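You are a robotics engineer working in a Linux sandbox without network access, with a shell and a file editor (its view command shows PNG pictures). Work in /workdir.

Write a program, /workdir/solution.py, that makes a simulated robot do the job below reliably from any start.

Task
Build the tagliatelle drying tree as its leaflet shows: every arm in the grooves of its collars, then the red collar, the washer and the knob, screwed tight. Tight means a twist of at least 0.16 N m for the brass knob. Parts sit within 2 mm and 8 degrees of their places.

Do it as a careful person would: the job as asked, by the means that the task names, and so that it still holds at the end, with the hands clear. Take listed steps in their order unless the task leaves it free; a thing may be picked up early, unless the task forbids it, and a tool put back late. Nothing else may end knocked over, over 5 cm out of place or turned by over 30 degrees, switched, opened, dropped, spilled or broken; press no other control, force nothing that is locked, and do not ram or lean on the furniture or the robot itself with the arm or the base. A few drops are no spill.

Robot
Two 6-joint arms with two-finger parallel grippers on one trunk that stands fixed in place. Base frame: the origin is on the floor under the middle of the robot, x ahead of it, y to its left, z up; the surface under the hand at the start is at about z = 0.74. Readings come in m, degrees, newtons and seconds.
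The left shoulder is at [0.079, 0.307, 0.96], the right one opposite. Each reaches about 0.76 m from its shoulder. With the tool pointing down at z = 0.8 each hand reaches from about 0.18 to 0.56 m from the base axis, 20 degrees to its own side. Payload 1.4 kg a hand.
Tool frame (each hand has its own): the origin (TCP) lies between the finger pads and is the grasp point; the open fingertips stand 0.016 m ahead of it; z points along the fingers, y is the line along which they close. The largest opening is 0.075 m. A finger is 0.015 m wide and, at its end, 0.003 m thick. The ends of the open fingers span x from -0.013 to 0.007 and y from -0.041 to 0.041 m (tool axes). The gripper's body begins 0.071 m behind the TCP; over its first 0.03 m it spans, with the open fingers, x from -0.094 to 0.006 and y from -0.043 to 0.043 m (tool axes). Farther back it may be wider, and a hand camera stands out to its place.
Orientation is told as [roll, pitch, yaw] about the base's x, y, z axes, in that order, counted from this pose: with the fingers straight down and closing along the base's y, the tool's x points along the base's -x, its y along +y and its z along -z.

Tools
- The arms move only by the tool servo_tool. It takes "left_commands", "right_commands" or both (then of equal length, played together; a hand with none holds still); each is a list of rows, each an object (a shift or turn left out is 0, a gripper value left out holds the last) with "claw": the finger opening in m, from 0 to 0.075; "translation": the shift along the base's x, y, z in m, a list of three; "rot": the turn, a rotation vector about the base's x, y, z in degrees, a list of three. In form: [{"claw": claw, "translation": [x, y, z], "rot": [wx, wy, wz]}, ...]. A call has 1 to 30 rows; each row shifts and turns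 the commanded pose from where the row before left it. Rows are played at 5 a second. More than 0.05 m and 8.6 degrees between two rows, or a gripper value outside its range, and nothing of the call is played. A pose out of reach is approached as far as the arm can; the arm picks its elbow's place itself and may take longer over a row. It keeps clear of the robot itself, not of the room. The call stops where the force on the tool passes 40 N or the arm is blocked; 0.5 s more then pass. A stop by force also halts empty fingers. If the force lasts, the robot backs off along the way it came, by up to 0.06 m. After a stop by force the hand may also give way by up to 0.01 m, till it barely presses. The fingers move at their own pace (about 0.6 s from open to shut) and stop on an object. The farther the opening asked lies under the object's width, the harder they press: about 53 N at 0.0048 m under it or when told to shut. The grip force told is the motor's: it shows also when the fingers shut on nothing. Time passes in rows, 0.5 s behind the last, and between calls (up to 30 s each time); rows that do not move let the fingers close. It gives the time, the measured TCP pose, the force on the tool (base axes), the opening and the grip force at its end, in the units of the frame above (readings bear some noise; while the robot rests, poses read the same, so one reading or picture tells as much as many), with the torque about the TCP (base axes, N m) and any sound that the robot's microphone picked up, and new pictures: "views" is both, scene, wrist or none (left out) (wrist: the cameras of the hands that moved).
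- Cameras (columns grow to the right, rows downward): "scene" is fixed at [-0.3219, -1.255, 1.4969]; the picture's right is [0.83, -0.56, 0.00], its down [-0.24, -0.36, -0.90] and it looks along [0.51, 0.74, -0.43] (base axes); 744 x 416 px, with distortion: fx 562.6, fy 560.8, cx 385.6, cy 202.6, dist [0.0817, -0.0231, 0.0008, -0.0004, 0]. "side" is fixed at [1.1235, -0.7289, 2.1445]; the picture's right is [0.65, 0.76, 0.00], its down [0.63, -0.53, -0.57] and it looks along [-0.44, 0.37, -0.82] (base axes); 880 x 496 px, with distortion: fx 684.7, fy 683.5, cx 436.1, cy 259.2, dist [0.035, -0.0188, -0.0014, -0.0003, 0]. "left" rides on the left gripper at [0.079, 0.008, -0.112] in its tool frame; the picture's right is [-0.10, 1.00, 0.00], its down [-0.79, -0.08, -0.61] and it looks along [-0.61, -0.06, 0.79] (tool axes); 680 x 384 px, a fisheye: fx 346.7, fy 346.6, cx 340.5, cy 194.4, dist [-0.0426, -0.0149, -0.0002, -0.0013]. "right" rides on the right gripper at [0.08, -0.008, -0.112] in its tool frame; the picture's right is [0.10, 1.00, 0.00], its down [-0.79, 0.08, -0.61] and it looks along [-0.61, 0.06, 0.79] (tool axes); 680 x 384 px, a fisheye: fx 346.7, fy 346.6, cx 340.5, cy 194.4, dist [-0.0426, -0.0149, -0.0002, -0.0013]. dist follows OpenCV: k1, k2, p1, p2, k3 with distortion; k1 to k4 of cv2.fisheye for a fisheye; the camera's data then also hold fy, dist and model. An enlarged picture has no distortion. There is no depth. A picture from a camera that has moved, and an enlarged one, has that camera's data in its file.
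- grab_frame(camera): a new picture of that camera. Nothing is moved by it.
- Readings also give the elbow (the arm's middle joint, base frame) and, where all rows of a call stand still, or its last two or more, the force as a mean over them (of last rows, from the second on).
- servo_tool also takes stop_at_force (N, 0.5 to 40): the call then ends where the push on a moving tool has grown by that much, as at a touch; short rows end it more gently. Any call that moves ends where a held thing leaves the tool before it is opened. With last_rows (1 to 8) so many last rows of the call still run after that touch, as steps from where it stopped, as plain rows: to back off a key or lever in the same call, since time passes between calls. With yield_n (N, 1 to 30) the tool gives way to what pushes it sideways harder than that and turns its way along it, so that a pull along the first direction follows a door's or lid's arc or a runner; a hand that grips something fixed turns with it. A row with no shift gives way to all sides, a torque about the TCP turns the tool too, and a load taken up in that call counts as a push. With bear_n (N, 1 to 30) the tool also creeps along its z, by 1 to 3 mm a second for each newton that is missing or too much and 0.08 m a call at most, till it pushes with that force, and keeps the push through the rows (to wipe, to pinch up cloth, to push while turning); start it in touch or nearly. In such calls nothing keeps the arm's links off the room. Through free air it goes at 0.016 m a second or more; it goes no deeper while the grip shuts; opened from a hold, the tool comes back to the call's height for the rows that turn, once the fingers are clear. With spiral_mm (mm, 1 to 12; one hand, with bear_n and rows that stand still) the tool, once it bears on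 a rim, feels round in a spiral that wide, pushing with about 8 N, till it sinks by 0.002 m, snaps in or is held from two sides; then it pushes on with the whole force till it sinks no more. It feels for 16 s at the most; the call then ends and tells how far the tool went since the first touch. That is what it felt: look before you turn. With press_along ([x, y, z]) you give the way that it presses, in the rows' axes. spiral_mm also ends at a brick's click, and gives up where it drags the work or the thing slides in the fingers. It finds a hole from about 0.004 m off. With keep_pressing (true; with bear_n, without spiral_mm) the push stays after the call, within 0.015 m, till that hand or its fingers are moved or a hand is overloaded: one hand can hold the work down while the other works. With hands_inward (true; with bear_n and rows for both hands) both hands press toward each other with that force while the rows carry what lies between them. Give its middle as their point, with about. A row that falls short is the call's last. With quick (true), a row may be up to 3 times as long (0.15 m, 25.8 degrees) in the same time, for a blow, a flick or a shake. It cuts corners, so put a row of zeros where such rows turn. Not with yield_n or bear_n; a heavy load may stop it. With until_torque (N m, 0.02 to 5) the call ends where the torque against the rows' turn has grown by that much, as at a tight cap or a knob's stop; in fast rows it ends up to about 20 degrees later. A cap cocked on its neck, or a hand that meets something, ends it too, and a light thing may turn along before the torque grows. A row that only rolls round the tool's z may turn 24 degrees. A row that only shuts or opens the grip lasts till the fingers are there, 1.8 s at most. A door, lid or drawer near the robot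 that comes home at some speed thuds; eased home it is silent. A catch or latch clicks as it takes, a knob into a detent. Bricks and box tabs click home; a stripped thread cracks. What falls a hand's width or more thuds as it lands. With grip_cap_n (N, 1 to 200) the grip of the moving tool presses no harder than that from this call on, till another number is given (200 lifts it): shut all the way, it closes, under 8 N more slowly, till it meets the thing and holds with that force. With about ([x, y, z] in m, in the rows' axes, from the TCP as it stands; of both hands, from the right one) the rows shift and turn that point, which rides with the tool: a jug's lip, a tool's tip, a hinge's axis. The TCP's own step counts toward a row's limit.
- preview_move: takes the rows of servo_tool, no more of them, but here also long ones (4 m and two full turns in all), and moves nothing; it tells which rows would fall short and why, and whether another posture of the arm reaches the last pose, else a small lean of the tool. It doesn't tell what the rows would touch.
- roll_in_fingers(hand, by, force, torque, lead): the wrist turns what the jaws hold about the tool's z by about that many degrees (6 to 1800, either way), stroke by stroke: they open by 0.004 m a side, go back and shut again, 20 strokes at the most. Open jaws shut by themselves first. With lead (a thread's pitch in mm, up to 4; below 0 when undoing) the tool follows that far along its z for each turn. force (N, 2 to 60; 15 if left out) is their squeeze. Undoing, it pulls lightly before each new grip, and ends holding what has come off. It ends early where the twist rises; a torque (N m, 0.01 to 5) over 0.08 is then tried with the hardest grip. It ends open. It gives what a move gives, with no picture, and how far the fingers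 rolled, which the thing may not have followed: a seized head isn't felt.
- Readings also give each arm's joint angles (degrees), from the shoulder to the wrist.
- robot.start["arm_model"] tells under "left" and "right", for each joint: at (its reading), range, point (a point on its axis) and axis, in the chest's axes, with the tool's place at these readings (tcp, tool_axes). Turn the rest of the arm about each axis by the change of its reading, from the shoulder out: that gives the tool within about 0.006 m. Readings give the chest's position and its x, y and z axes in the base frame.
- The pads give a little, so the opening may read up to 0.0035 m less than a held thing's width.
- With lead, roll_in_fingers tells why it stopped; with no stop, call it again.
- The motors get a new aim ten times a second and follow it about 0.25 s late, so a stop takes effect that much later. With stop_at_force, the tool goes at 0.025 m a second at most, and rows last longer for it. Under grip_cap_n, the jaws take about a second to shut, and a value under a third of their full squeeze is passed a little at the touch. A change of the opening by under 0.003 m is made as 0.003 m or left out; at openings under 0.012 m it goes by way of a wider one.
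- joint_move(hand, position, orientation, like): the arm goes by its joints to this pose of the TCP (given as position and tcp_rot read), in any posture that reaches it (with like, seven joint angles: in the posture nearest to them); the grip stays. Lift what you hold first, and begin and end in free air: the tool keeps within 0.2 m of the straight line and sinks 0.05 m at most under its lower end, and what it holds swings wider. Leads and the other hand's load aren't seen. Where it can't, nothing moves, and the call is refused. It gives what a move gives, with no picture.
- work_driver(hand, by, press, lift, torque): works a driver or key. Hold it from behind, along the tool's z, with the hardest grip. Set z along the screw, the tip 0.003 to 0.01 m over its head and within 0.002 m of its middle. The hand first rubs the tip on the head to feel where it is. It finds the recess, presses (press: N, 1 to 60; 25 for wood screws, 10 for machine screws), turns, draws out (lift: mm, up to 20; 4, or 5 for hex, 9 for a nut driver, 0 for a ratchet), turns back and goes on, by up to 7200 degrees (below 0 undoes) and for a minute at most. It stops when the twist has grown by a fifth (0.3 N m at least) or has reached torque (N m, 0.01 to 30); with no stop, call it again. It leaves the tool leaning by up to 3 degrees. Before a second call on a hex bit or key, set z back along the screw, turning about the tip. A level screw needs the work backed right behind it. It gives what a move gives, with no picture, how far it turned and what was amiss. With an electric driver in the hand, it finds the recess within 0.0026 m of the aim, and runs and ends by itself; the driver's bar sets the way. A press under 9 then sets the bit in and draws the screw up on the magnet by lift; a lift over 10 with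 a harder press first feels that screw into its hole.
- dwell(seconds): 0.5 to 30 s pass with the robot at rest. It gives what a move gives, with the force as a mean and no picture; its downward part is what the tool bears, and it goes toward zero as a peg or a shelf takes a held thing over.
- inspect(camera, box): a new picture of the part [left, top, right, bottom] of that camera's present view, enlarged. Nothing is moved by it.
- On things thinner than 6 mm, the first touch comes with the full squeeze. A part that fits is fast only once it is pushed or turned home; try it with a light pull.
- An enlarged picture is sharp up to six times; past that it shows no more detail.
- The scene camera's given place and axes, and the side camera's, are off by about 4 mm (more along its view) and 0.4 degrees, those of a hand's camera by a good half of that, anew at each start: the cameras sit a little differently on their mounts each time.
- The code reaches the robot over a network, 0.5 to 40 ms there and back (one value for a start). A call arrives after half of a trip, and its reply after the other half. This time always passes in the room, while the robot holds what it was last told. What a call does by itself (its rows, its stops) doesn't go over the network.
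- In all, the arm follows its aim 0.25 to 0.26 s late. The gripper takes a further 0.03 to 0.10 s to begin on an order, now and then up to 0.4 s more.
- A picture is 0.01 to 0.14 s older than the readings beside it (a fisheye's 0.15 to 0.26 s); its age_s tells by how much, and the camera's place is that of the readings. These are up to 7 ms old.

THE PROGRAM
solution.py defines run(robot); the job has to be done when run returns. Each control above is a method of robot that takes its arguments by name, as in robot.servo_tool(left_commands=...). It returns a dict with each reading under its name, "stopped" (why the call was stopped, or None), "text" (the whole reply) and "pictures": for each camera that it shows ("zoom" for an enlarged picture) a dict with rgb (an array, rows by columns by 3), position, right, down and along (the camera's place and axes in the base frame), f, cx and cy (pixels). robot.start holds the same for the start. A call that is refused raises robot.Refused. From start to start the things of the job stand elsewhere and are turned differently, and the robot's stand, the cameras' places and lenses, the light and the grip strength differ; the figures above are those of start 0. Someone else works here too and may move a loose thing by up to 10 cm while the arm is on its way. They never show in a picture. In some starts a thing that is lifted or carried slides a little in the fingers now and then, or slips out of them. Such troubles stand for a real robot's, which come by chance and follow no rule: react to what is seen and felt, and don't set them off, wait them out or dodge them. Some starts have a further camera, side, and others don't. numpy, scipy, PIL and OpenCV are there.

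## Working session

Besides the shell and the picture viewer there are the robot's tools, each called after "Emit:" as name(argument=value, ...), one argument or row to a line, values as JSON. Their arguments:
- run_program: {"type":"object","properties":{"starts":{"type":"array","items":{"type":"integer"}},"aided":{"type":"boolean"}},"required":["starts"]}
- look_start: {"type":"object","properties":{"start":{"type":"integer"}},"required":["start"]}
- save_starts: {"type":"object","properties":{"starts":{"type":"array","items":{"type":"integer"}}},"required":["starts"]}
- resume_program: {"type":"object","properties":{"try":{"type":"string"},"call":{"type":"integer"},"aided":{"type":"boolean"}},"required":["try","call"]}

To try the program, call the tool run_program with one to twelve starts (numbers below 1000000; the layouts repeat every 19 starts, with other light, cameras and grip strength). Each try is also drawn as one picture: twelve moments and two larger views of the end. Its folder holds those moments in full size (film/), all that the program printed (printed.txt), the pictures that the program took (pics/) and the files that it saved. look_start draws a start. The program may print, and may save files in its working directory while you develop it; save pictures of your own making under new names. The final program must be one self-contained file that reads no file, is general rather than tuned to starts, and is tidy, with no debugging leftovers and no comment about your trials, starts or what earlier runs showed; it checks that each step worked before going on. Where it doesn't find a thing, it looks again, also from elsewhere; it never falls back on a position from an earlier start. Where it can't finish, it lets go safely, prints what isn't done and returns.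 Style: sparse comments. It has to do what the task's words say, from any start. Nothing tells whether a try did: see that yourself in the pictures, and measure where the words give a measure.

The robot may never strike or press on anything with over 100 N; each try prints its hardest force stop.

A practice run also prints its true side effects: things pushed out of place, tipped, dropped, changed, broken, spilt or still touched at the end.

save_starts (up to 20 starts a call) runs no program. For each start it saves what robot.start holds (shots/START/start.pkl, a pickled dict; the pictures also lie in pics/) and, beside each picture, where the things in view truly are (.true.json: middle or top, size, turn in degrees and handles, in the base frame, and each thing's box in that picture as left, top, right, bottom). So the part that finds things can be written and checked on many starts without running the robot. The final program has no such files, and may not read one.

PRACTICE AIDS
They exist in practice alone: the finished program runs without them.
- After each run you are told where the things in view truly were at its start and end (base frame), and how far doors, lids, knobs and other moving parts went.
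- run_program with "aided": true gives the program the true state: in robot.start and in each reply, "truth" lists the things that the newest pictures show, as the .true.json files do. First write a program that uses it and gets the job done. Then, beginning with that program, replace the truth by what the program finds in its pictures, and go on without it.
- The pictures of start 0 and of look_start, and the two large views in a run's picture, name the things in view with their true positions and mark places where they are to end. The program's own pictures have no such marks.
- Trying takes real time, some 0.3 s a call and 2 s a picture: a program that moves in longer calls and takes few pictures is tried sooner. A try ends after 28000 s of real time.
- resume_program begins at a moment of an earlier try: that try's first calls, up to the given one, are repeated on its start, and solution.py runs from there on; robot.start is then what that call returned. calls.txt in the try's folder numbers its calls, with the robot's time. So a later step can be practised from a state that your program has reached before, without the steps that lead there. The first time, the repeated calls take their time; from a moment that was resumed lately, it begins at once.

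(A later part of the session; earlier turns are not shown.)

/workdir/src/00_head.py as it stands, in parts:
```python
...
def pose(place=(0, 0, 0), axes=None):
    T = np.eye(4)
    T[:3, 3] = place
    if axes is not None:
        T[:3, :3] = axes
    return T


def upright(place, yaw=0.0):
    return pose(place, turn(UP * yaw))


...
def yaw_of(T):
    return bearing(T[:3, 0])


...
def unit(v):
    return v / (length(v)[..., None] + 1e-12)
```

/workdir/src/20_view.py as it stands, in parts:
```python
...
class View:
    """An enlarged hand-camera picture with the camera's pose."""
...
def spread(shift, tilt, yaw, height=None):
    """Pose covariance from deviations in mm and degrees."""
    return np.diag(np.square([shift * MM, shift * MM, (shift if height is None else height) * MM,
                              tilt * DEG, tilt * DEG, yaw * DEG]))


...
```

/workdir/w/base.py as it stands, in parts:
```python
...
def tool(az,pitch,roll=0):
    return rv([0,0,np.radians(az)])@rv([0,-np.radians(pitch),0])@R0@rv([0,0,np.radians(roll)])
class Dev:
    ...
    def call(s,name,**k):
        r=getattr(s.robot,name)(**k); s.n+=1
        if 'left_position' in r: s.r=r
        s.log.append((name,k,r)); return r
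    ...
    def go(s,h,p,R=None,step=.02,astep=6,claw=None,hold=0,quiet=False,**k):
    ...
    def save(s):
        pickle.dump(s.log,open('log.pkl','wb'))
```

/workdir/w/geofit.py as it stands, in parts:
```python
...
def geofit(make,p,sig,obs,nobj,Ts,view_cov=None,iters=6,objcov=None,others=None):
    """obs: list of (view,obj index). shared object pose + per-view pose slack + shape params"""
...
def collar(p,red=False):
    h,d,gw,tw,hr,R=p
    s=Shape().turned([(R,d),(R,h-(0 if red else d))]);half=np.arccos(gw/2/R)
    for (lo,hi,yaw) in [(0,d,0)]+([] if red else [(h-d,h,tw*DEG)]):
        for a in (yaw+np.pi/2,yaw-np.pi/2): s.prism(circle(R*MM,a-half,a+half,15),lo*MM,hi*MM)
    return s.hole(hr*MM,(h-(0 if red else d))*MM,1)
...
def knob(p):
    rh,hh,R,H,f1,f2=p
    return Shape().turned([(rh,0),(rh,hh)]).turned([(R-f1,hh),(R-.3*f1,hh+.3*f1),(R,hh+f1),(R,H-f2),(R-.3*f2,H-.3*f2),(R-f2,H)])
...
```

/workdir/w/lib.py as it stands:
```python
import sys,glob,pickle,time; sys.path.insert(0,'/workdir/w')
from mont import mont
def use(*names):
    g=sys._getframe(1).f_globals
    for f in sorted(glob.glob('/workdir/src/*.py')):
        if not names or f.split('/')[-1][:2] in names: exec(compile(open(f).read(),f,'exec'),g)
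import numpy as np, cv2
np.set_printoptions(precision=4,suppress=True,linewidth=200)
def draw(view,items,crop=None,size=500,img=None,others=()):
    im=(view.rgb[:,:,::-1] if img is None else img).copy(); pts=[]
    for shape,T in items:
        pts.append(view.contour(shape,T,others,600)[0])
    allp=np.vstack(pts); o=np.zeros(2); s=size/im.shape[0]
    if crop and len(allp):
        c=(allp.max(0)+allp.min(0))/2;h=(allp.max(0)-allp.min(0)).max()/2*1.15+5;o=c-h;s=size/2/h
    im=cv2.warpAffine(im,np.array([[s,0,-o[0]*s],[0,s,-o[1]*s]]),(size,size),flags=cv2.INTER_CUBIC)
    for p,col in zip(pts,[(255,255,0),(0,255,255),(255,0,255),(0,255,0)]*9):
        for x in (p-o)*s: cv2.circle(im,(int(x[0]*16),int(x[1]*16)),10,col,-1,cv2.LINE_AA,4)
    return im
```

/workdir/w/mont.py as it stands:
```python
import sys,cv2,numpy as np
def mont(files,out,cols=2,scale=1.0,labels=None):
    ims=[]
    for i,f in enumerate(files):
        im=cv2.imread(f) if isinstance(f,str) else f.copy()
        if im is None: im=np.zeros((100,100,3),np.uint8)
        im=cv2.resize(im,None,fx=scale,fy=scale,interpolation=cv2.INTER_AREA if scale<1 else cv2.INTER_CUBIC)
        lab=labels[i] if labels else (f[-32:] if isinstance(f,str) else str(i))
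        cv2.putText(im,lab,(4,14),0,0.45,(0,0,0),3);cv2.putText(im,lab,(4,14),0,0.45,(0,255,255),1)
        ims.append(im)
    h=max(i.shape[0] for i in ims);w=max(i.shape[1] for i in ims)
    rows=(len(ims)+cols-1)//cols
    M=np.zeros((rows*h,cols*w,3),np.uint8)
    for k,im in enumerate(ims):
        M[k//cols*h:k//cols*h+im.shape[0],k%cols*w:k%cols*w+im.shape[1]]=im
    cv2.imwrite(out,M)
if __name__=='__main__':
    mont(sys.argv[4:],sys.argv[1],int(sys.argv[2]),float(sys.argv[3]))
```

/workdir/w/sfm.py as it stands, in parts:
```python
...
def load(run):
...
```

View /workdir/w/m1.png

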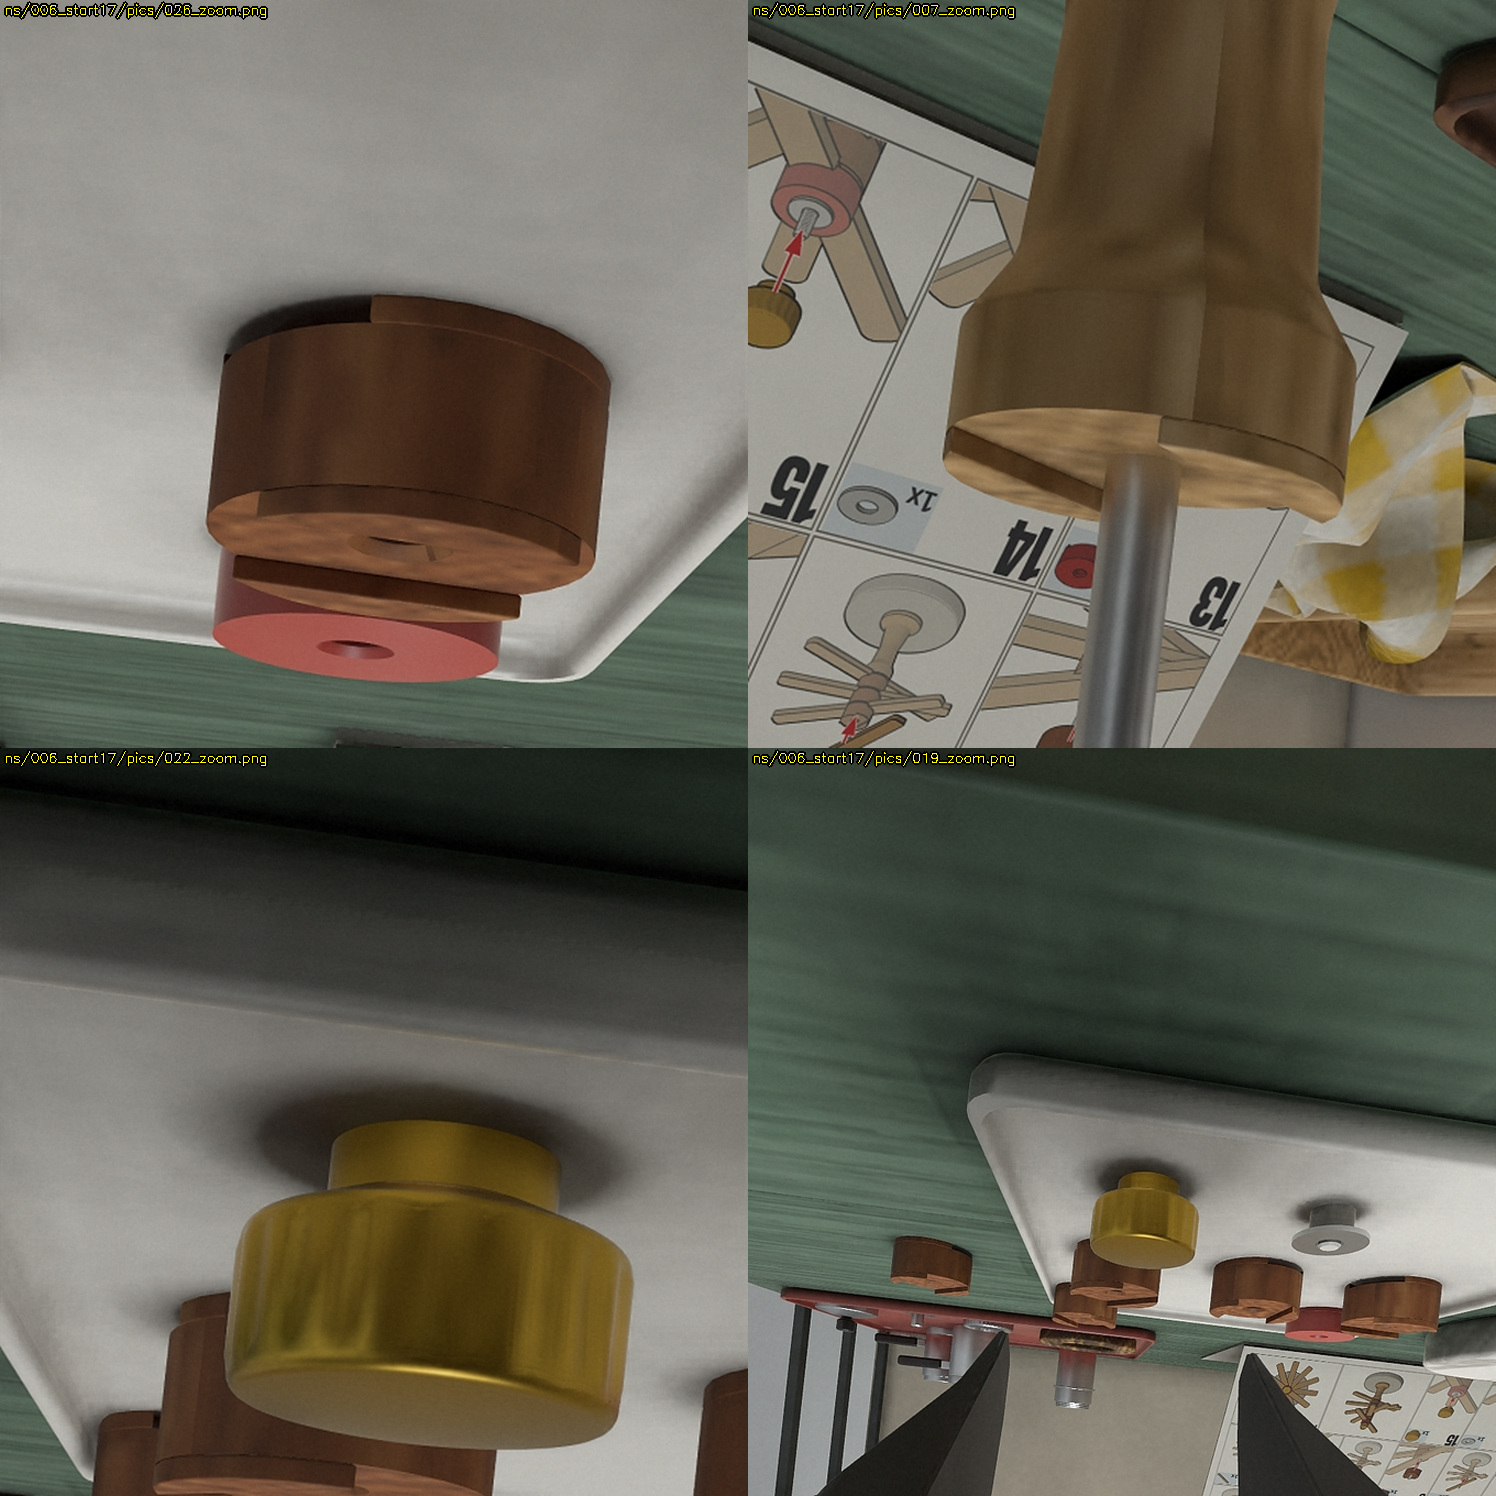

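View /workdir/w/m2.png

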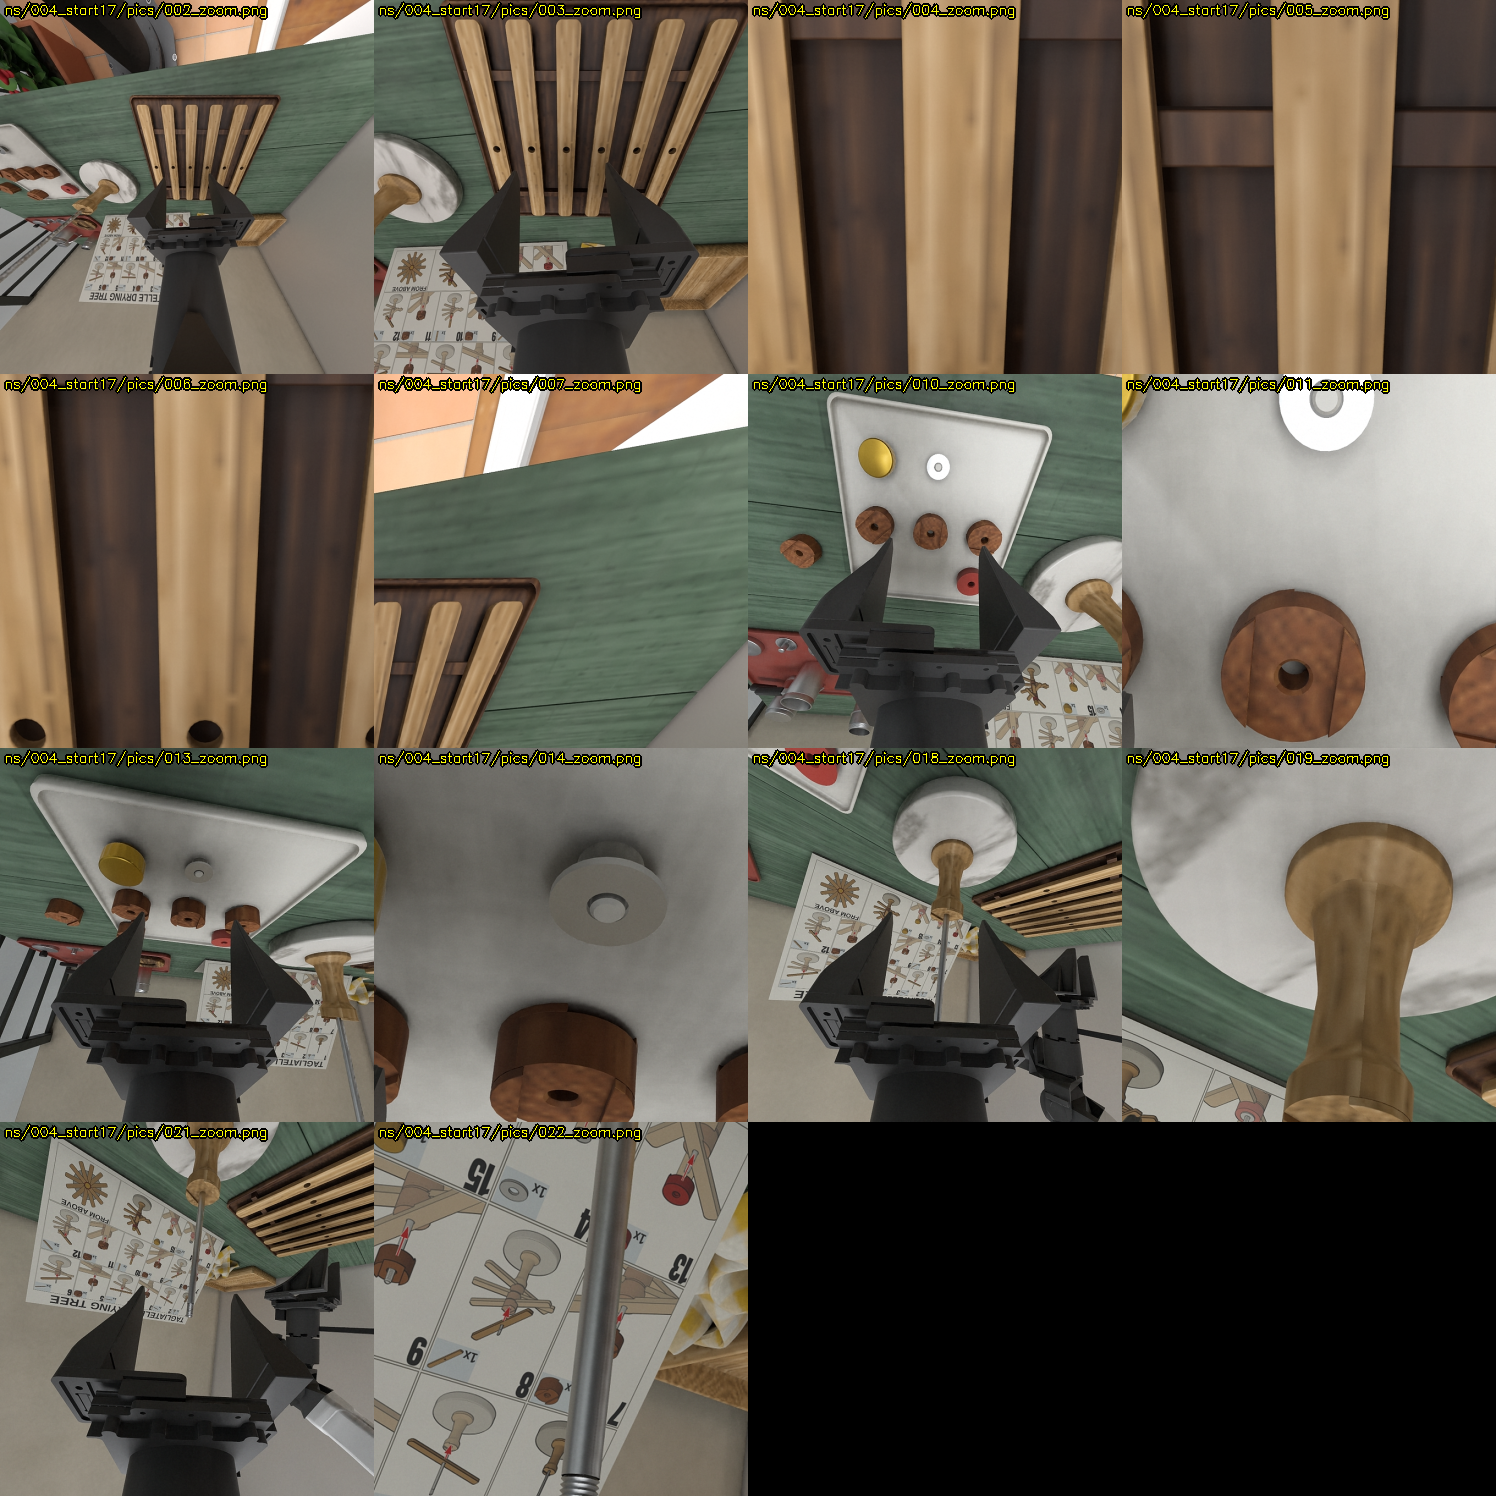

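```bash
cd /workdir; cat > w/geo2.py <<'EOF'
from lib import *
use('00','10','20')
from geofit import *
from sfm import load
np.set_printoptions(precision=4)
st,K,V=load('runs/006_start17')
views=[View(v['img'],v['f'],v['c'],pose(v['C'],v['R'])) for v in V]
def place(v,px,dist):
    d=unit(v.camera[:3,:3]@np.r_[(np.array(px)-v.centre)/v.focal,1]);return v.eye+d*dist
ims=[]
# collar
v=views[12];d=42e-3*v.focal/(395/1.1)
T=upright(place(v,[410/1.1,440/1.1],d)-UP*.011,0)
p0=[22,2.8,25.2,30,4.5,21];S=collar(p0)
best=max((fit(v,S,T@upright([0,0,0],a*DEG),spread(3,3,8)) for a in range(0,180,15)),key=lambda f:f.support)
print(best.support,yaw_of(best.T)/DEG)
p,Ts,dv=geofit(collar,p0,[.01,1,1,1,1,.01],[(v,0)],1,[best.T],objcov=spread(3,3,5),iters=10)
ims.append(draw(v,[(collar(p),Ts[0])],True,700))
# knob
v=views[11];d=34e-3*v.focal/(400/1.1)
T=upright(place(v,[435/1.1,(1290-748)/1.1],d)-UP*.0115,0)
p0=[10,8.6,17,23,1.5,1.5];S=knob(p0);f=fit(v,S,T,spread(3,3,.1));print(f.support)
p,Ts,dv=geofit(knob,p0,[1,1,.01,.3,1,1],[(v,0)],1,[f.T],objcov=spread(3,3,.1),iters=10)
ims.append(draw(v,[(knob(p),Ts[0])],True,700))
cv2.imwrite('w/m1.png',np.hstack(ims))
EOF
python3 w/geo2.py; grep -h -A12 -i '"brass\|"wide\|"marble' shots/17/pics/000_side.true.json | tr -d ' \n' | head -c 1500
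```

```text
0.7271428554966133 54.40691893955541
params [21.99  2.87 24.95 30.05  5.74 21.01] +- [0.01 0.02 0.15 0.44 0.14 0.01] support 0.66
    [ 0.4167 -0.1657  0.7341] 54.1 2.65
0.7554875299531967
params [ 9.86  6.87 17.   22.14  2.74  1.81] +- [0.04 0.11 0.01 0.13 0.21 0.2 ] support 0.79
    [ 0.3478 -0.2928  0.7387] -0.0 1.97
{"time_s":0.0,"things":[{"name":"marbletreefoot","centre":[0.48,0.004,0.876],"size":[0.17,0.17,0.273],"yaw":76.0,"tilt":0,"foot_top_z":[0.74,1.013],"box":[436,157,524,310]},{"name":"dryingarm","centre":[0.449,0.421,0.761],"size":[0.26,0.024,0.008],"yaw":-6.0,"tilt":0,"foot_top_z":[0.757,0.765],"box":[467,145,570,175]},{"name":"dryingarm","centre":[0.444,0.373,0.761],"size":[0.26,0.024,0.008],"yaw":-6.0,"tilt":0,"foot_top_z":[0.757,0.765],"box":[459,154,564,186]},{"name":"dryingarm","centre":[0.44,0.325,0.761],"size":[0.26,0.024,0.008],"yaw":-6.0,"tilt":0,"foot_top_z":[0.757,0.765],"box":[451,164,559,197]},{"name":"dryingarm","centre":[0.435,0.278,0.761],"size":[0.26,0.024,0.008],"yaw":-6.0,"tilt":0,"foot_top_z":[0.757,0.765],"box":[443,174,553,209]},{"name":"dryingarm","centre":[0.43,0.23,0.761],"size":[0.26,0.024,0.008],"yaw":-6.0,"tilt":0,"foot_top_z":[0.757,0.765],"box":[434,184,546,220]},{"name":"dryingarm","centre":[0.426,0.182,0.761],"size":[0.26,0.024,0.008],"yaw":-6.0,"tilt":0,"foot_top_z":[0.757,0.765],"box":[424,195,538,233]},{"name":"groovedcollar","centre":[0.467,-0.407,0.751],"size":[0.042,0.042,0.022],"yaw":115.0,"tilt":0,"foot_top_z":[0.74,0.762],"box":[374,437,404,470]},{"name":"groovedcollar","centre":[0.502,-0.319,0.756],"size":[0.042,0.042,0.022],"yaw":9.0,"tilt":0,"foot_top_z":[0.745,0.767],"box":[419,394,447,426]},{"name":"groovedcollar","centre":[0.415,-0.167,0.756],"size":[0.042,0.042,0.022],"yaw":-110.0,"tilt":0,"foot_top_z":[0.745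,0.767],"box":[405,31
```

View /workdir/w/m1.png

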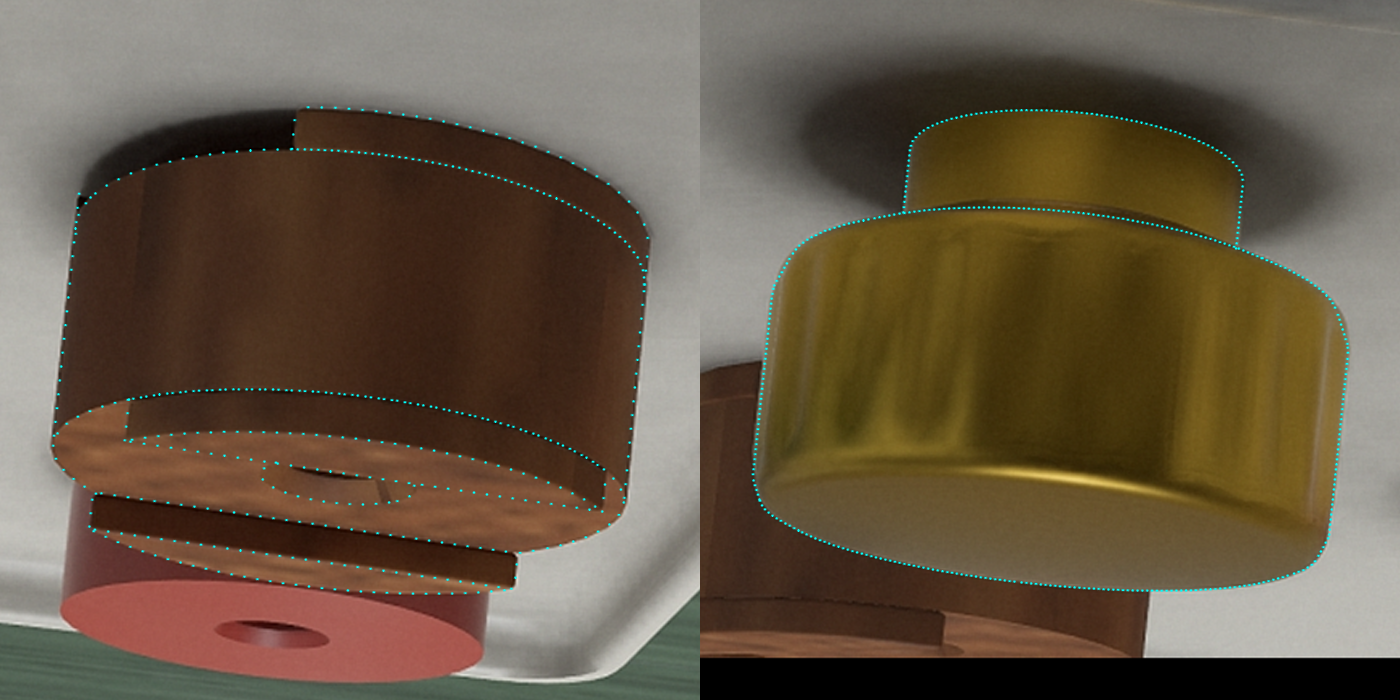

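```bash
cd /workdir; python3 -c "
import numpy as np
np.set_printoptions(precision=2,suppress=True,linewidth=200)
o=np.load('runs/007_start5/out.npy');print(o[:len(o)//2])
"; python3 -c "
import pickle
d=pickle.load(open('/workdir/shots/0/start.pkl','rb'));print(d['arm_model']['right']);print(d['text'])"
```

```text
[[ 0.    8.6  -0.04 -0.71 -0.52 -0.76 -0.3  -0.41 -0.4  -0.83 -0.69 -0.68 -0.72 -0.55]
 [ 0.    9.3  -0.04 -0.71 -0.5  -0.73 -0.3  -0.41 -0.39 -0.83 -0.67 -0.66 -0.71 -0.54]
 [ 0.   10.   -0.04 -0.71 -0.48 -0.71 -0.3  -0.41 -0.38 -0.85 -0.61 -0.61 -0.71 -0.54]
 [ 0.25 10.7   0.11 -0.69 -0.11 -0.11 -0.18 -0.35 -0.24 -0.74 -0.3  -0.38 -0.58 -0.25]
 [ 0.5  11.7   0.18 -0.42 -0.08 -0.09  0.02 -0.4   0.08 -0.35 -0.2  -0.16 -0.19 -0.12]
 [ 0.75 12.4   0.38 -0.14 -0.07 -0.    0.1  -0.07  0.22 -0.24  0.12  0.17 -0.17  0.18]
 [ 1.   13.1   0.92  0.43 -0.03  0.25  0.76  0.43  0.84  0.08  0.5   0.62  0.49  0.59]
 [ 1.25 14.    0.96  0.53  0.5   0.71  0.88  0.73  0.85  0.39  0.68  0.82  0.64  0.8 ]
 [ 1.5  14.7   1.42  0.89  0.52  0.8   1.18  0.89  1.1   0.67  1.    1.23  0.76  1.1 ]
 [ 1.75 15.4   1.44  0.89  1.11  1.1   1.25  1.03  1.49  0.98  0.95  1.22  1.18  1.29]
 [ 2.   16.2   1.93  1.19  1.22  1.33  1.74  1.3   1.68  1.35  1.21  1.46  1.32  1.69]
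 [ 2.   16.9   1.91  1.26  1.12  1.2   1.73  1.28  1.86  1.34  1.25  1.51  1.6   1.68]
 [ 2.   17.7   1.93  1.26  1.14  1.22  1.75  1.29  1.86  1.41  1.14  1.38  1.61  1.67]
 [ 1.75 18.4   1.9   1.25  1.15  1.22  1.72  1.27  1.84  1.41  1.17  1.4   1.6   1.66]
 [ 1.5  19.1   1.75  1.31  1.07  1.19  1.59  1.23  1.63  1.43  1.1   1.34  1.49  1.65]
 [ 1.25 19.8   1.67  1.33  1.09  1.24  1.67  1.32  1.49  1.33  1.19  1.42  1.39  1.55]
 [ 1.   20.5   1.35  1.18  1.22  1.3   1.38  1.24  1.44  1.32  1.17  1.4   1.42  1.59]
 [ 0.75 21.2   1.1   1.27  1.09  1.05  1.16  1.19  1.35  1.37  1.01  1.28  1.38  1.24]
 [ 0.5  21.9   0.99  1.22  1.11  0.91  1.03  1.24  0.97  1.34  1.    1.14  1.3   1.03]
 [ 0.25 22.7   0.51  1.25  0.94  0.84  0.57  0.98  0.56  1.32  0.95  0.93  0.86  0.87]
 [ 0.   23.4   0.52  1.19  0.82  0.77  0.66  0.77  0.49  1.16  0.95  0.76  0.8   0.6 ]
 [-0.25 24.1   0.18  1.06  0.69  0.56  0.31  0.53  0.11  1.1   0.89  0.72  0.44  0.33]
 [-0.5  24.8   0.12  0.5   0.41  0.24  0.36  0.45  0.02  0.76  0.84  0.61  0.25  0.29]
 [-0.75 25.5  -0.1   0.43  0.12 -0.03  0.24  0.24 -0.32  0.72  0.3   0.32 -0.01  0.07]
 [-1.   26.2  -0.41  0.15  0.11 -0.15 -0.1   0.02 -0.4   0.37 -0.08 -0.11 -0.   -0.18]
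 [-1.25 26.9  -0.78 -0.16 -0.35 -0.46 -0.56 -0.54 -0.74  0.08 -0.2  -0.46 -0.38 -0.34]
 [-1.5  27.9  -1.11 -0.31 -0.47 -0.76 -0.96 -0.85 -0.89 -0.34 -0.19 -0.48 -0.48 -0.76]
 [-1.75 28.6  -1.3  -0.92 -0.43 -0.75 -1.06 -0.92 -1.43 -0.55 -0.87 -1.02 -1.06 -0.97]
 [-2.   29.3  -1.6  -0.83 -1.16 -1.2  -1.26 -1.18 -1.51 -0.77 -0.86 -1.14 -1.17 -1.15]
 [-2.   30.   -1.62 -0.87 -1.24 -1.33 -1.35 -1.27 -1.55 -0.78 -0.9  -1.19 -1.24 -1.32]
 [-2.   30.7  -1.59 -0.85 -1.35 -1.42 -1.33 -1.24 -1.55 -0.76 -0.97 -1.24 -1.24 -1.32]
 [ 1.   31.4   0.83  0.06  0.53 -0.    0.15  0.04  0.95  0.04  0.06  0.01 -0.    0.38]
 [ 1.   32.1   0.89  0.28  0.69  0.22  0.69  0.57  1.    0.27  0.17  0.17  0.33  0.69]
 [ 1.   32.9   0.89  0.28  0.69  0.22  0.69  0.57  1.    0.28  0.19  0.19  0.33  0.69]
 [ 1.1  33.6   0.87  0.39  0.57  0.32  0.74  0.64  1.    0.27  0.34  0.63  0.31  0.71]
 [ 1.2  34.3   0.96  0.37  0.6   0.64  0.87  0.72  1.11  0.32  0.65  0.75  0.98  1.05]
 [ 1.3  35.    1.03  0.46  0.65  0.89  0.92  0.78  1.27  0.43  0.61  0.73  1.11  1.16]
 [ 1.4  35.7   1.21  0.87  0.67  0.93  1.1   0.81  1.43  0.44  0.9   1.03  1.21  1.27]
 [ 1.5  36.4   1.4   0.93  0.58  0.81  1.24  0.94  1.42  0.49  1.38  1.36  1.12  1.25]
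 [ 1.5  37.1   1.41  0.92  0.64  0.86  1.25  0.95  1.43  0.52  1.37  1.38  1.13  1.26]
 [-1.   38.   -0.67  0.34 -0.59 -0.28 -0.35 -0.05 -0.5   0.26 -0.28 -0.11  0.17 -0.15]
 [-1.   38.7  -0.64  0.23 -0.56 -0.47 -0.43 -0.25 -0.46  0.15 -0.35 -0.21 -0.09 -0.19]
 [-1.   39.4  -0.64  0.25 -0.6  -0.49 -0.43 -0.26 -0.47  0.17 -0.39 -0.23 -0.09 -0.19]
 [-1.1  40.1  -0.64  0.22 -0.64 -0.56 -0.43 -0.25 -0.5   0.1  -0.3  -0.11 -0.19 -0.28]
 [-1.2  40.8  -0.72  0.24 -0.72 -0.74 -0.65 -0.39 -0.72  0.12 -0.29 -0.3  -0.25 -0.38]
 [-1.3  41.5  -0.92  0.07 -0.67 -0.69 -0.83 -0.45 -0.77  0.11 -0.41 -0.74 -0.43 -0.52]
 [-1.3  42.2  -0.92  0.06 -0.69 -0.71 -0.83 -0.45 -0.77  0.11 -0.43 -0.76 -0.43 -0.52]
 [ 0.5  43.    0.42  0.08 -0.27 -0.29  0.01 -0.21  0.07  0.12  0.12 -0.18 -0.15 -0.13]
 [ 0.5  43.7   0.54  0.12 -0.31 -0.35  0.51  0.08  0.09  0.14  0.28  0.   -0.14 -0.12]
 [-1.2  44.4  -0.52  0.02 -0.25 -0.43 -0.04 -0.18 -0.72  0.08  0.06 -0.4  -0.29 -0.49]
 [-1.2  45.1  -0.66 -0.11 -0.26 -0.41 -0.36 -0.47 -0.91 -0.64  0.1  -0.4  -0.66 -0.63]
 [ 0.8  45.8   0.53 -0.04  0.34  0.2  -0.04 -0.06  0.32 -0.15  0.3  -0.06 -0.16  0.21]
 [ 0.8  46.5   0.62 -0.    0.59  0.52  0.33  0.22  0.38  0.01  0.26 -0.02  0.07  0.53]
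 [ 0.8  47.2   0.62 -0.    0.61  0.54  0.33  0.22  0.43  0.02  0.26  0.1   0.2   0.57]]
{'at': [23.6, 3.87, 0.0, 92.32, 83.88, 89.48, 23.25], 'range': [[-148.0, 173.0], [-88.0, 118.0], [0.0, 0.0], [2.0, 175.0], [-88.0, 88.0], [2.0, 178.0], [-118.0, 118.0]], 'point': [[0.06, -0.3, -0.0409], [0.0783, -0.292, 0.0], [0.0783, -0.292, 0.0], [0.0947, -0.2848, 0.2634], [0.3238, -0.1847, 0.2966], [0.3599, -0.169, 0.2226], [0.3235, -0.1845, 0.1873]], 'axis': [[0.0, 0.0, 1.0], [-0.4003, 0.9164, 0.0], [0.0, 0.0, 0.0], [-0.4003, 0.9164, 0.0], [-0.4003, 0.9164, 0.0], [-0.9164, -0.4003, 0.0014], [-0.0049, 0.0077, -1.0]], 'slides': [False, False, False, False, False, False, False], 'tcp': [0.2789, -0.1838, 0.0565], 'tool_axes': [[-1.0, -0.0061, 0.0048], [-0.006, 1.0, 0.0077], [-0.0049, 0.0077, -1.0]]}
time_s: 0.0
left_position: [0.2933, 0.4115, 0.9697]
left_tcp_rot: [0.1, 1.0, 0.6]
left_force: [0.1, -0.3, 0.7]
left_moment: [0.02, -0.02, 0.02]
left_opening: 0.0751
left_grasp_force: 0.0
left_joint angles: [-21.7, 6.7, 0.0, 100.0, 74.2, 90.5, -21.1]
left_elbow: [0.1069, 0.319, 1.222]
right_position: [0.279, -0.1838, 1.0167]
right_tcp_rot: [0.4, 0.3, 0.3]
right_force: [0.6, -0.1, -0.6]
right_moment: [0.0, 0.02, -0.04]
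right_opening: 0.0751
right_grasp_force: 0.0
right_joint angles: [23.6, 3.9, 0.0, 92.3, 83.9, 89.5, 23.3]
right_elbow: [0.0952, -0.2849, 1.2231]
chest position: [-0.0001, -0.0002, 0.9601]
chest axes: [[1.0, 0.0, 0.0], [0.0, 1.0, 0.0], [0.0, 0.0, 1.0]]
```

```bash
cd /workdir; cat w/base.py > solution.py; cat >> solution.py <<'EOF'
def run(robot):
    D=Dev(robot)
    try:
        D.go('right',[.36,-.33,.93],tool(0,10),hold=2,quiet=True)
        D.go('left',[.36,.2,1.0],tool(-10,40),hold=2,quiet=True)
        for w in (.075,.05,.024,0.0):
            D.call('servo_tool',left_commands=[{'claw':w}]*4,right_commands=[{'claw':w}]*4)
            for h in('left','right'): D.call('inspect',camera=h,box=[190,60,490,360])
        if abs(robot.start['right_position'][1]+.1275)<.002:
            D.call('servo_tool',left_commands=[{'claw':.04}]*4,right_commands=[{'claw':.075}]*4)
            D.go('right',[.33,-.13,1.08],tool(0,55),hold=2,quiet=True)
            D.go('right',[.36,-.03,1.08],tool(90,55),hold=2,quiet=True)
            D.go('left',[.43,.14,1.04],tool(0,45),hold=4,quiet=True)
            D.call('inspect',camera='right',box=[190,0,490,300])
            D.call('inspect',camera='right',box=[280,60,400,180])
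    finally: D.save()
EOF
```

```text
(no output)
```

Emit:
run_program(
  starts=[17,36,55,24,43,62],
)

```text
start 17: the program ran to its end; ended at 24 s after 20 calls; force stops 0; side effects: none; picture: runs/008_start17/film.png
truly, at the start (base frame, m): marble tree foot middle [0.48, 0.004, 0.876], turned 76.0 degrees; drying arm middle [0.449, 0.421, 0.761], turned -6.0 degrees; drying arm middle [0.444, 0.373, 0.761], turned -6.0 degrees; drying arm middle [0.44, 0.325, 0.761], turned -6.0 degrees; drying arm middle [0.435, 0.278, 0.761], turned -6.0 degrees; drying arm middle [0.43, 0.23, 0.761], turned -6.0 degrees; drying arm middle [0.426, 0.182, 0.761], turned -6.0 degrees; grooved collar middle [0.467, -0.407, 0.751], turned 115.0 degrees; grooved collar middle [0.502, -0.319, 0.756], turned 9.0 degrees; grooved collar middle [0.415, -0.167, 0.756], turned -110.0 degrees; grooved collar middle [0.415, -0.235, 0.756], turned -15.0 degrees; grooved collar middle [0.415, -0.303, 0.756], turned -60.0 degrees; red top collar middle [0.487, -0.167, 0.752], turned -70.0 degrees; wide washer middle [0.343, -0.235, 0.755], turned -90.0 degrees; brass knob middle [0.343, -0.297, 0.756], turned -90.0 degrees; collar tray middle [0.415, -0.235, 0.748], turned -90.0 degrees
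truly, at the end (base frame, m): marble tree foot middle [0.48, 0.004, 0.876], turned 76.0 degrees; drying arm middle [0.449, 0.421, 0.761], turned -6.0 degrees; drying arm middle [0.444, 0.373, 0.761], turned -6.0 degrees; drying arm middle [0.44, 0.325, 0.761], turned -6.0 degrees; drying arm middle [0.435, 0.278, 0.761], turned -6.0 degrees; drying arm middle [0.43, 0.23, 0.761], turned -6.0 degrees; drying arm middle [0.426, 0.182, 0.761], turned -6.0 degrees; grooved collar middle [0.467, -0.407, 0.751], turned 115.0 degrees; grooved collar middle [0.502, -0.319, 0.756], turned 9.0 degrees; grooved collar middle [0.415, -0.167, 0.756], turned -110.0 degrees; grooved collar middle [0.415, -0.235, 0.756], turned -15.0 degrees; grooved collar middle [0.415, -0.303, 0.756], turned -60.0 degrees; red top collar middle [0.487, -0.167, 0.752], turned -70.0 degrees; wide washer middle [0.343, -0.235, 0.755], turned -90.0 degrees; brass knob middle [0.343, -0.297, 0.756], turned -90.0 degrees; drying arm tray middle [0.437, 0.302, 0.748], turned -96.0 degrees

start 36: the program ran to its end; ended at 11 s after 14 calls; force stops 0; side effects: none; picture: runs/008_start36/film.png
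truly, at the start (base frame, m): marble tree foot middle [0.48, 0.004, 0.876], turned 76.0 degrees; drying arm middle [0.449, 0.421, 0.761], turned -6.0 degrees; drying arm middle [0.444, 0.373, 0.761], turned -6.0 degrees; drying arm middle [0.44, 0.325, 0.761], turned -6.0 degrees; drying arm middle [0.435, 0.278, 0.761], turned -6.0 degrees; drying arm middle [0.43, 0.23, 0.761], turned -6.0 degrees; drying arm middle [0.426, 0.182, 0.761], turned -6.0 degrees; grooved collar middle [0.467, -0.407, 0.751], turned 115.0 degrees; grooved collar middle [0.502, -0.319, 0.756], turned 9.0 degrees; grooved collar middle [0.415, -0.167, 0.756], turned -110.0 degrees; grooved collar middle [0.415, -0.235, 0.756], turned -15.0 degrees; grooved collar middle [0.415, -0.303, 0.756], turned -60.0 degrees; red top collar middle [0.487, -0.167, 0.752], turned -70.0 degrees; wide washer middle [0.343, -0.235, 0.755], turned -90.0 degrees; brass knob middle [0.343, -0.297, 0.756], turned -90.0 degrees; drying arm tray middle [0.437, 0.302, 0.748], turned -96.0 degrees
truly, at the end (base frame, m): marble tree foot middle [0.48, 0.004, 0.876], turned 76.0 degrees; drying arm middle [0.449, 0.421, 0.761], turned -6.0 degrees; drying arm middle [0.444, 0.373, 0.761], turned -6.0 degrees; drying arm middle [0.44, 0.325, 0.761], turned -6.0 degrees; drying arm middle [0.435, 0.278, 0.761], turned -6.0 degrees; drying arm middle [0.43, 0.23, 0.761], turned -6.0 degrees; drying arm middle [0.426, 0.182, 0.761], turned -6.0 degrees; grooved collar middle [0.467, -0.407, 0.751], turned 115.0 degrees; grooved collar middle [0.502, -0.319, 0.756], turned 9.0 degrees; grooved collar middle [0.415, -0.167, 0.756], turned -110.0 degrees; grooved collar middle [0.415, -0.235, 0.756], turned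 -15.0 degrees; grooved collar middle [0.415, -0.303, 0.756], turned -60.0 degrees; red top collar middle [0.487, -0.167, 0.752], turned -70.0 degrees; wide washer middle [0.343, -0.235, 0.755], turned -90.0 degrees; brass knob middle [0.343, -0.297, 0.756], turned -90.0 degrees; collar tray middle [0.415, -0.235, 0.748], turned -90.0 degrees

start 55: the program ran to its end; ended at 12 s after 14 calls; force stops 0; side effects: none; picture: runs/008_start55/film.png
truly, at the start (base frame, m): marble tree foot middle [0.48, 0.004, 0.876], turned 76.0 degrees; drying arm middle [0.449, 0.421, 0.761], turned -6.0 degrees; drying arm middle [0.444, 0.373, 0.761], turned -6.0 degrees; drying arm middle [0.44, 0.325, 0.761], turned -6.0 degrees; drying arm middle [0.435, 0.278, 0.761], turned -6.0 degrees; drying arm middle [0.43, 0.23, 0.761], turned -6.0 degrees; drying arm middle [0.426, 0.182, 0.761], turned -6.0 degrees; grooved collar middle [0.467, -0.407, 0.751], turned 115.0 degrees; grooved collar middle [0.502, -0.319, 0.756], turned 9.0 degrees; grooved collar middle [0.415, -0.167, 0.756], turned -110.0 degrees; grooved collar middle [0.415, -0.235, 0.756], turned -15.0 degrees; grooved collar middle [0.415, -0.303, 0.756], turned -60.0 degrees; red top collar middle [0.487, -0.167, 0.752], turned -70.0 degrees; wide washer middle [0.343, -0.235, 0.755], turned -90.0 degrees; brass knob middle [0.343, -0.297, 0.756], turned -90.0 degrees; drying arm tray middle [0.437, 0.302, 0.748], turned -96.0 degrees
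truly, at the end (base frame, m): marble tree foot middle [0.48, 0.004, 0.876], turned 76.0 degrees; drying arm middle [0.449, 0.421, 0.761], turned -6.0 degrees; drying arm middle [0.444, 0.373, 0.761], turned -6.0 degrees; drying arm middle [0.44, 0.325, 0.761], turned -6.0 degrees; drying arm middle [0.435, 0.278, 0.761], turned -6.0 degrees; drying arm middle [0.43, 0.23, 0.761], turned -6.0 degrees; drying arm middle [0.426, 0.182, 0.761], turned -6.0 degrees; grooved collar middle [0.467, -0.407, 0.751], turned 115.0 degrees; grooved collar middle [0.502, -0.319, 0.756], turned 9.0 degrees; grooved collar middle [0.415, -0.167, 0.756], turned -110.0 degrees; grooved collar middle [0.415, -0.235, 0.756], turned -15.0 degrees; grooved collar middle [0.415, -0.303, 0.756], turned -60.0 degrees; red top collar middle [0.487, -0.167, 0.752], turned -70.0 degrees; wide washer middle [0.343, -0.235, 0.755], turned -90.0 degrees; brass knob middle [0.343, -0.297, 0.756], turned -90.0 degrees; collar tray middle [0.415, -0.235, 0.748], turned -90.0 degrees

start 24: the program ran to its end; ended at 13 s after 14 calls; force stops 0; side effects: none; picture: runs/008_start24/film.png
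truly, at the start (base frame, m): marble tree foot middle [0.586, 0.01, 0.876], turned -64.0 degrees; drying arm middle [0.533, 0.423, 0.761], turned 1.0 degrees; drying arm middle [0.534, 0.375, 0.761], turned 1.0 degrees; drying arm middle [0.535, 0.327, 0.761], turned 1.0 degrees; drying arm middle [0.535, 0.279, 0.761], turned 1.0 degrees; drying arm middle [0.536, 0.231, 0.761], turned 1.0 degrees; drying arm middle [0.537, 0.183, 0.761], turned 1.0 degrees; grooved collar middle [0.687, -0.223, 0.751], turned -176.0 degrees; grooved collar middle [0.682, -0.315, 0.751], turned -136.0 degrees; grooved collar middle [0.515, -0.167, 0.756], turned -110.0 degrees; grooved collar middle [0.515, -0.235, 0.756], turned -15.0 degrees; grooved collar middle [0.432, -0.185, 0.756], turned -176.0 degrees; red top collar middle [0.587, -0.167, 0.752], turned -70.0 degrees; wide washer middle [0.443, -0.235, 0.755], turned -90.0 degrees; brass knob middle [0.423, -0.279, 0.756], turned 170.0 degrees; collar tray middle [0.515, -0.235, 0.748], turned -90.0 degrees
truly, at the end (base frame, m): marble tree foot middle [0.586, 0.01, 0.876], turned -64.0 degrees; drying arm middle [0.533, 0.423, 0.761], turned 1.0 degrees; drying arm middle [0.534, 0.375, 0.761], turned 1.0 degrees; drying arm middle [0.535, 0.327, 0.761], turned 1.0 degrees; drying arm middle [0.535, 0.279, 0.761], turned 1.0 degrees; drying arm middle [0.536, 0.231, 0.761], turned 1.0 degrees; drying arm middle [0.537, 0.183, 0.761], turned 1.0 degrees; grooved collar middle [0.687, -0.223, 0.751], turned -176.0 degrees; grooved collar middle [0.682, -0.315, 0.751], turned -136.0 degrees; grooved collar middle [0.515, -0.167, 0.756], turned -110.0 degrees; grooved collar middle [0.515, -0.235, 0.756], turned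 -15.0 degrees; grooved collar middle [0.432, -0.185, 0.756], turned -176.0 degrees; red top collar middle [0.587, -0.167, 0.752], turned -70.0 degrees; wide washer middle [0.443, -0.235, 0.755], turned -90.0 degrees; brass knob middle [0.423, -0.279, 0.756], turned 170.0 degrees; collar tray middle [0.515, -0.235, 0.748], turned -90.0 degrees

start 43: the program ran to its end; ended at 13 s after 14 calls; force stops 0; side effects: none; picture: runs/008_start43/film.png
truly, at the start (base frame, m): marble tree foot middle [0.586, 0.01, 0.876], turned -64.0 degrees; drying arm middle [0.533, 0.423, 0.761], turned 1.0 degrees; drying arm middle [0.534, 0.375, 0.761], turned 1.0 degrees; drying arm middle [0.535, 0.327, 0.761], turned 1.0 degrees; drying arm middle [0.535, 0.279, 0.761], turned 1.0 degrees; drying arm middle [0.536, 0.231, 0.761], turned 1.0 degrees; drying arm middle [0.537, 0.183, 0.761], turned 1.0 degrees; grooved collar middle [0.687, -0.223, 0.751], turned -176.0 degrees; grooved collar middle [0.682, -0.315, 0.751], turned -136.0 degrees; grooved collar middle [0.515, -0.167, 0.756], turned -110.0 degrees; grooved collar middle [0.515, -0.235, 0.756], turned -15.0 degrees; grooved collar middle [0.432, -0.185, 0.756], turned -176.0 degrees; red top collar middle [0.587, -0.167, 0.752], turned -70.0 degrees; wide washer middle [0.443, -0.235, 0.755], turned -90.0 degrees; brass knob middle [0.423, -0.279, 0.756], turned 170.0 degrees; collar tray middle [0.515, -0.235, 0.748], turned -90.0 degrees
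truly, at the end (base frame, m): marble tree foot middle [0.586, 0.01, 0.876], turned -64.0 degrees; drying arm middle [0.533, 0.423, 0.761], turned 1.0 degrees; drying arm middle [0.534, 0.375, 0.761], turned 1.0 degrees; drying arm middle [0.535, 0.327, 0.761], turned 1.0 degrees; drying arm middle [0.535, 0.279, 0.761], turned 1.0 degrees; drying arm middle [0.536, 0.231, 0.761], turned 1.0 degrees; drying arm middle [0.537, 0.183, 0.761], turned 1.0 degrees; grooved collar middle [0.687, -0.223, 0.751], turned -176.0 degrees; grooved collar middle [0.682, -0.315, 0.751], turned -136.0 degrees; grooved collar middle [0.515, -0.167, 0.756], turned -110.0 degrees; grooved collar middle [0.515, -0.235, 0.756], turned -15.0 degrees; grooved collar middle [0.432, -0.185, 0.756], turned -176.0 degrees; red top collar middle [0.587, -0.167, 0.752], turned -70.0 degrees; wide washer middle [0.443, -0.235, 0.755], turned -90.0 degrees; brass knob middle [0.423, -0.279, 0.756], turned 170.0 degrees; collar tray middle [0.515, -0.235, 0.748], turned -90.0 degrees

start 62: the program ran to its end; ended at 13 s after 14 calls; force stops 0; side effects: none; picture: runs/008_start62/film.png
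truly, at the start (base frame, m): marble tree foot middle [0.586, 0.01, 0.876], turned -64.0 degrees; drying arm middle [0.533, 0.423, 0.761], turned 1.0 degrees; drying arm middle [0.534, 0.375, 0.761], turned 1.0 degrees; drying arm middle [0.535, 0.327, 0.761], turned 1.0 degrees; drying arm middle [0.535, 0.279, 0.761], turned 1.0 degrees; drying arm middle [0.536, 0.231, 0.761], turned 1.0 degrees; drying arm middle [0.537, 0.183, 0.761], turned 1.0 degrees; grooved collar middle [0.687, -0.223, 0.751], turned -176.0 degrees; grooved collar middle [0.682, -0.315, 0.751], turned -136.0 degrees; grooved collar middle [0.515, -0.167, 0.756], turned -110.0 degrees; grooved collar middle [0.515, -0.235, 0.756], turned -15.0 degrees; grooved collar middle [0.432, -0.185, 0.756], turned -176.0 degrees; red top collar middle [0.587, -0.167, 0.752], turned -70.0 degrees; wide washer middle [0.443, -0.235, 0.755], turned -90.0 degrees; brass knob middle [0.423, -0.279, 0.756], turned 170.0 degrees; collar tray middle [0.515, -0.235, 0.748], turned -90.0 degrees
truly, at the end (base frame, m): marble tree foot middle [0.586, 0.01, 0.876], turned -64.0 degrees; drying arm middle [0.533, 0.423, 0.761], turned 1.0 degrees; drying arm middle [0.534, 0.375, 0.761], turned 1.0 degrees; drying arm middle [0.535, 0.327, 0.761], turned 1.0 degrees; drying arm middle [0.535, 0.279, 0.761], turned 1.0 degrees; drying arm middle [0.536, 0.231, 0.761], turned 1.0 degrees; drying arm middle [0.537, 0.183, 0.761], turned 1.0 degrees; grooved collar middle [0.687, -0.223, 0.751], turned -176.0 degrees; grooved collar middle [0.682, -0.315, 0.751], turned -136.0 degrees; grooved collar middle [0.515, -0.167, 0.756], turned -110.0 degrees; grooved collar middle [0.515, -0.235, 0.756], turned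 -15.0 degrees; grooved collar middle [0.432, -0.185, 0.756], turned -176.0 degrees; red top collar middle [0.587, -0.167, 0.752], turned -70.0 degrees; wide washer middle [0.443, -0.235, 0.755], turned -90.0 degrees; brass knob middle [0.423, -0.279, 0.756], turned 170.0 degrees; collar tray middle [0.515, -0.235, 0.748], turned -90.0 degrees
```

```bash
cd /workdir; ls runs/008_start17/pics | grep zoom.png | tr '\n' ' '; python3 w/mont.py w/m1.png 3 0.75 $(ls runs/008_start17/pics/*zoom.png | sed -n '1p;2p;6p;8p;9p;10p')
```

```text
005_zoom.png 006_zoom.png 008_zoom.png 009_zoom.png 011_zoom.png 012_zoom.png 015_zoom.png 016_zoom.png 023_zoom.png 024_zoom.png 
```

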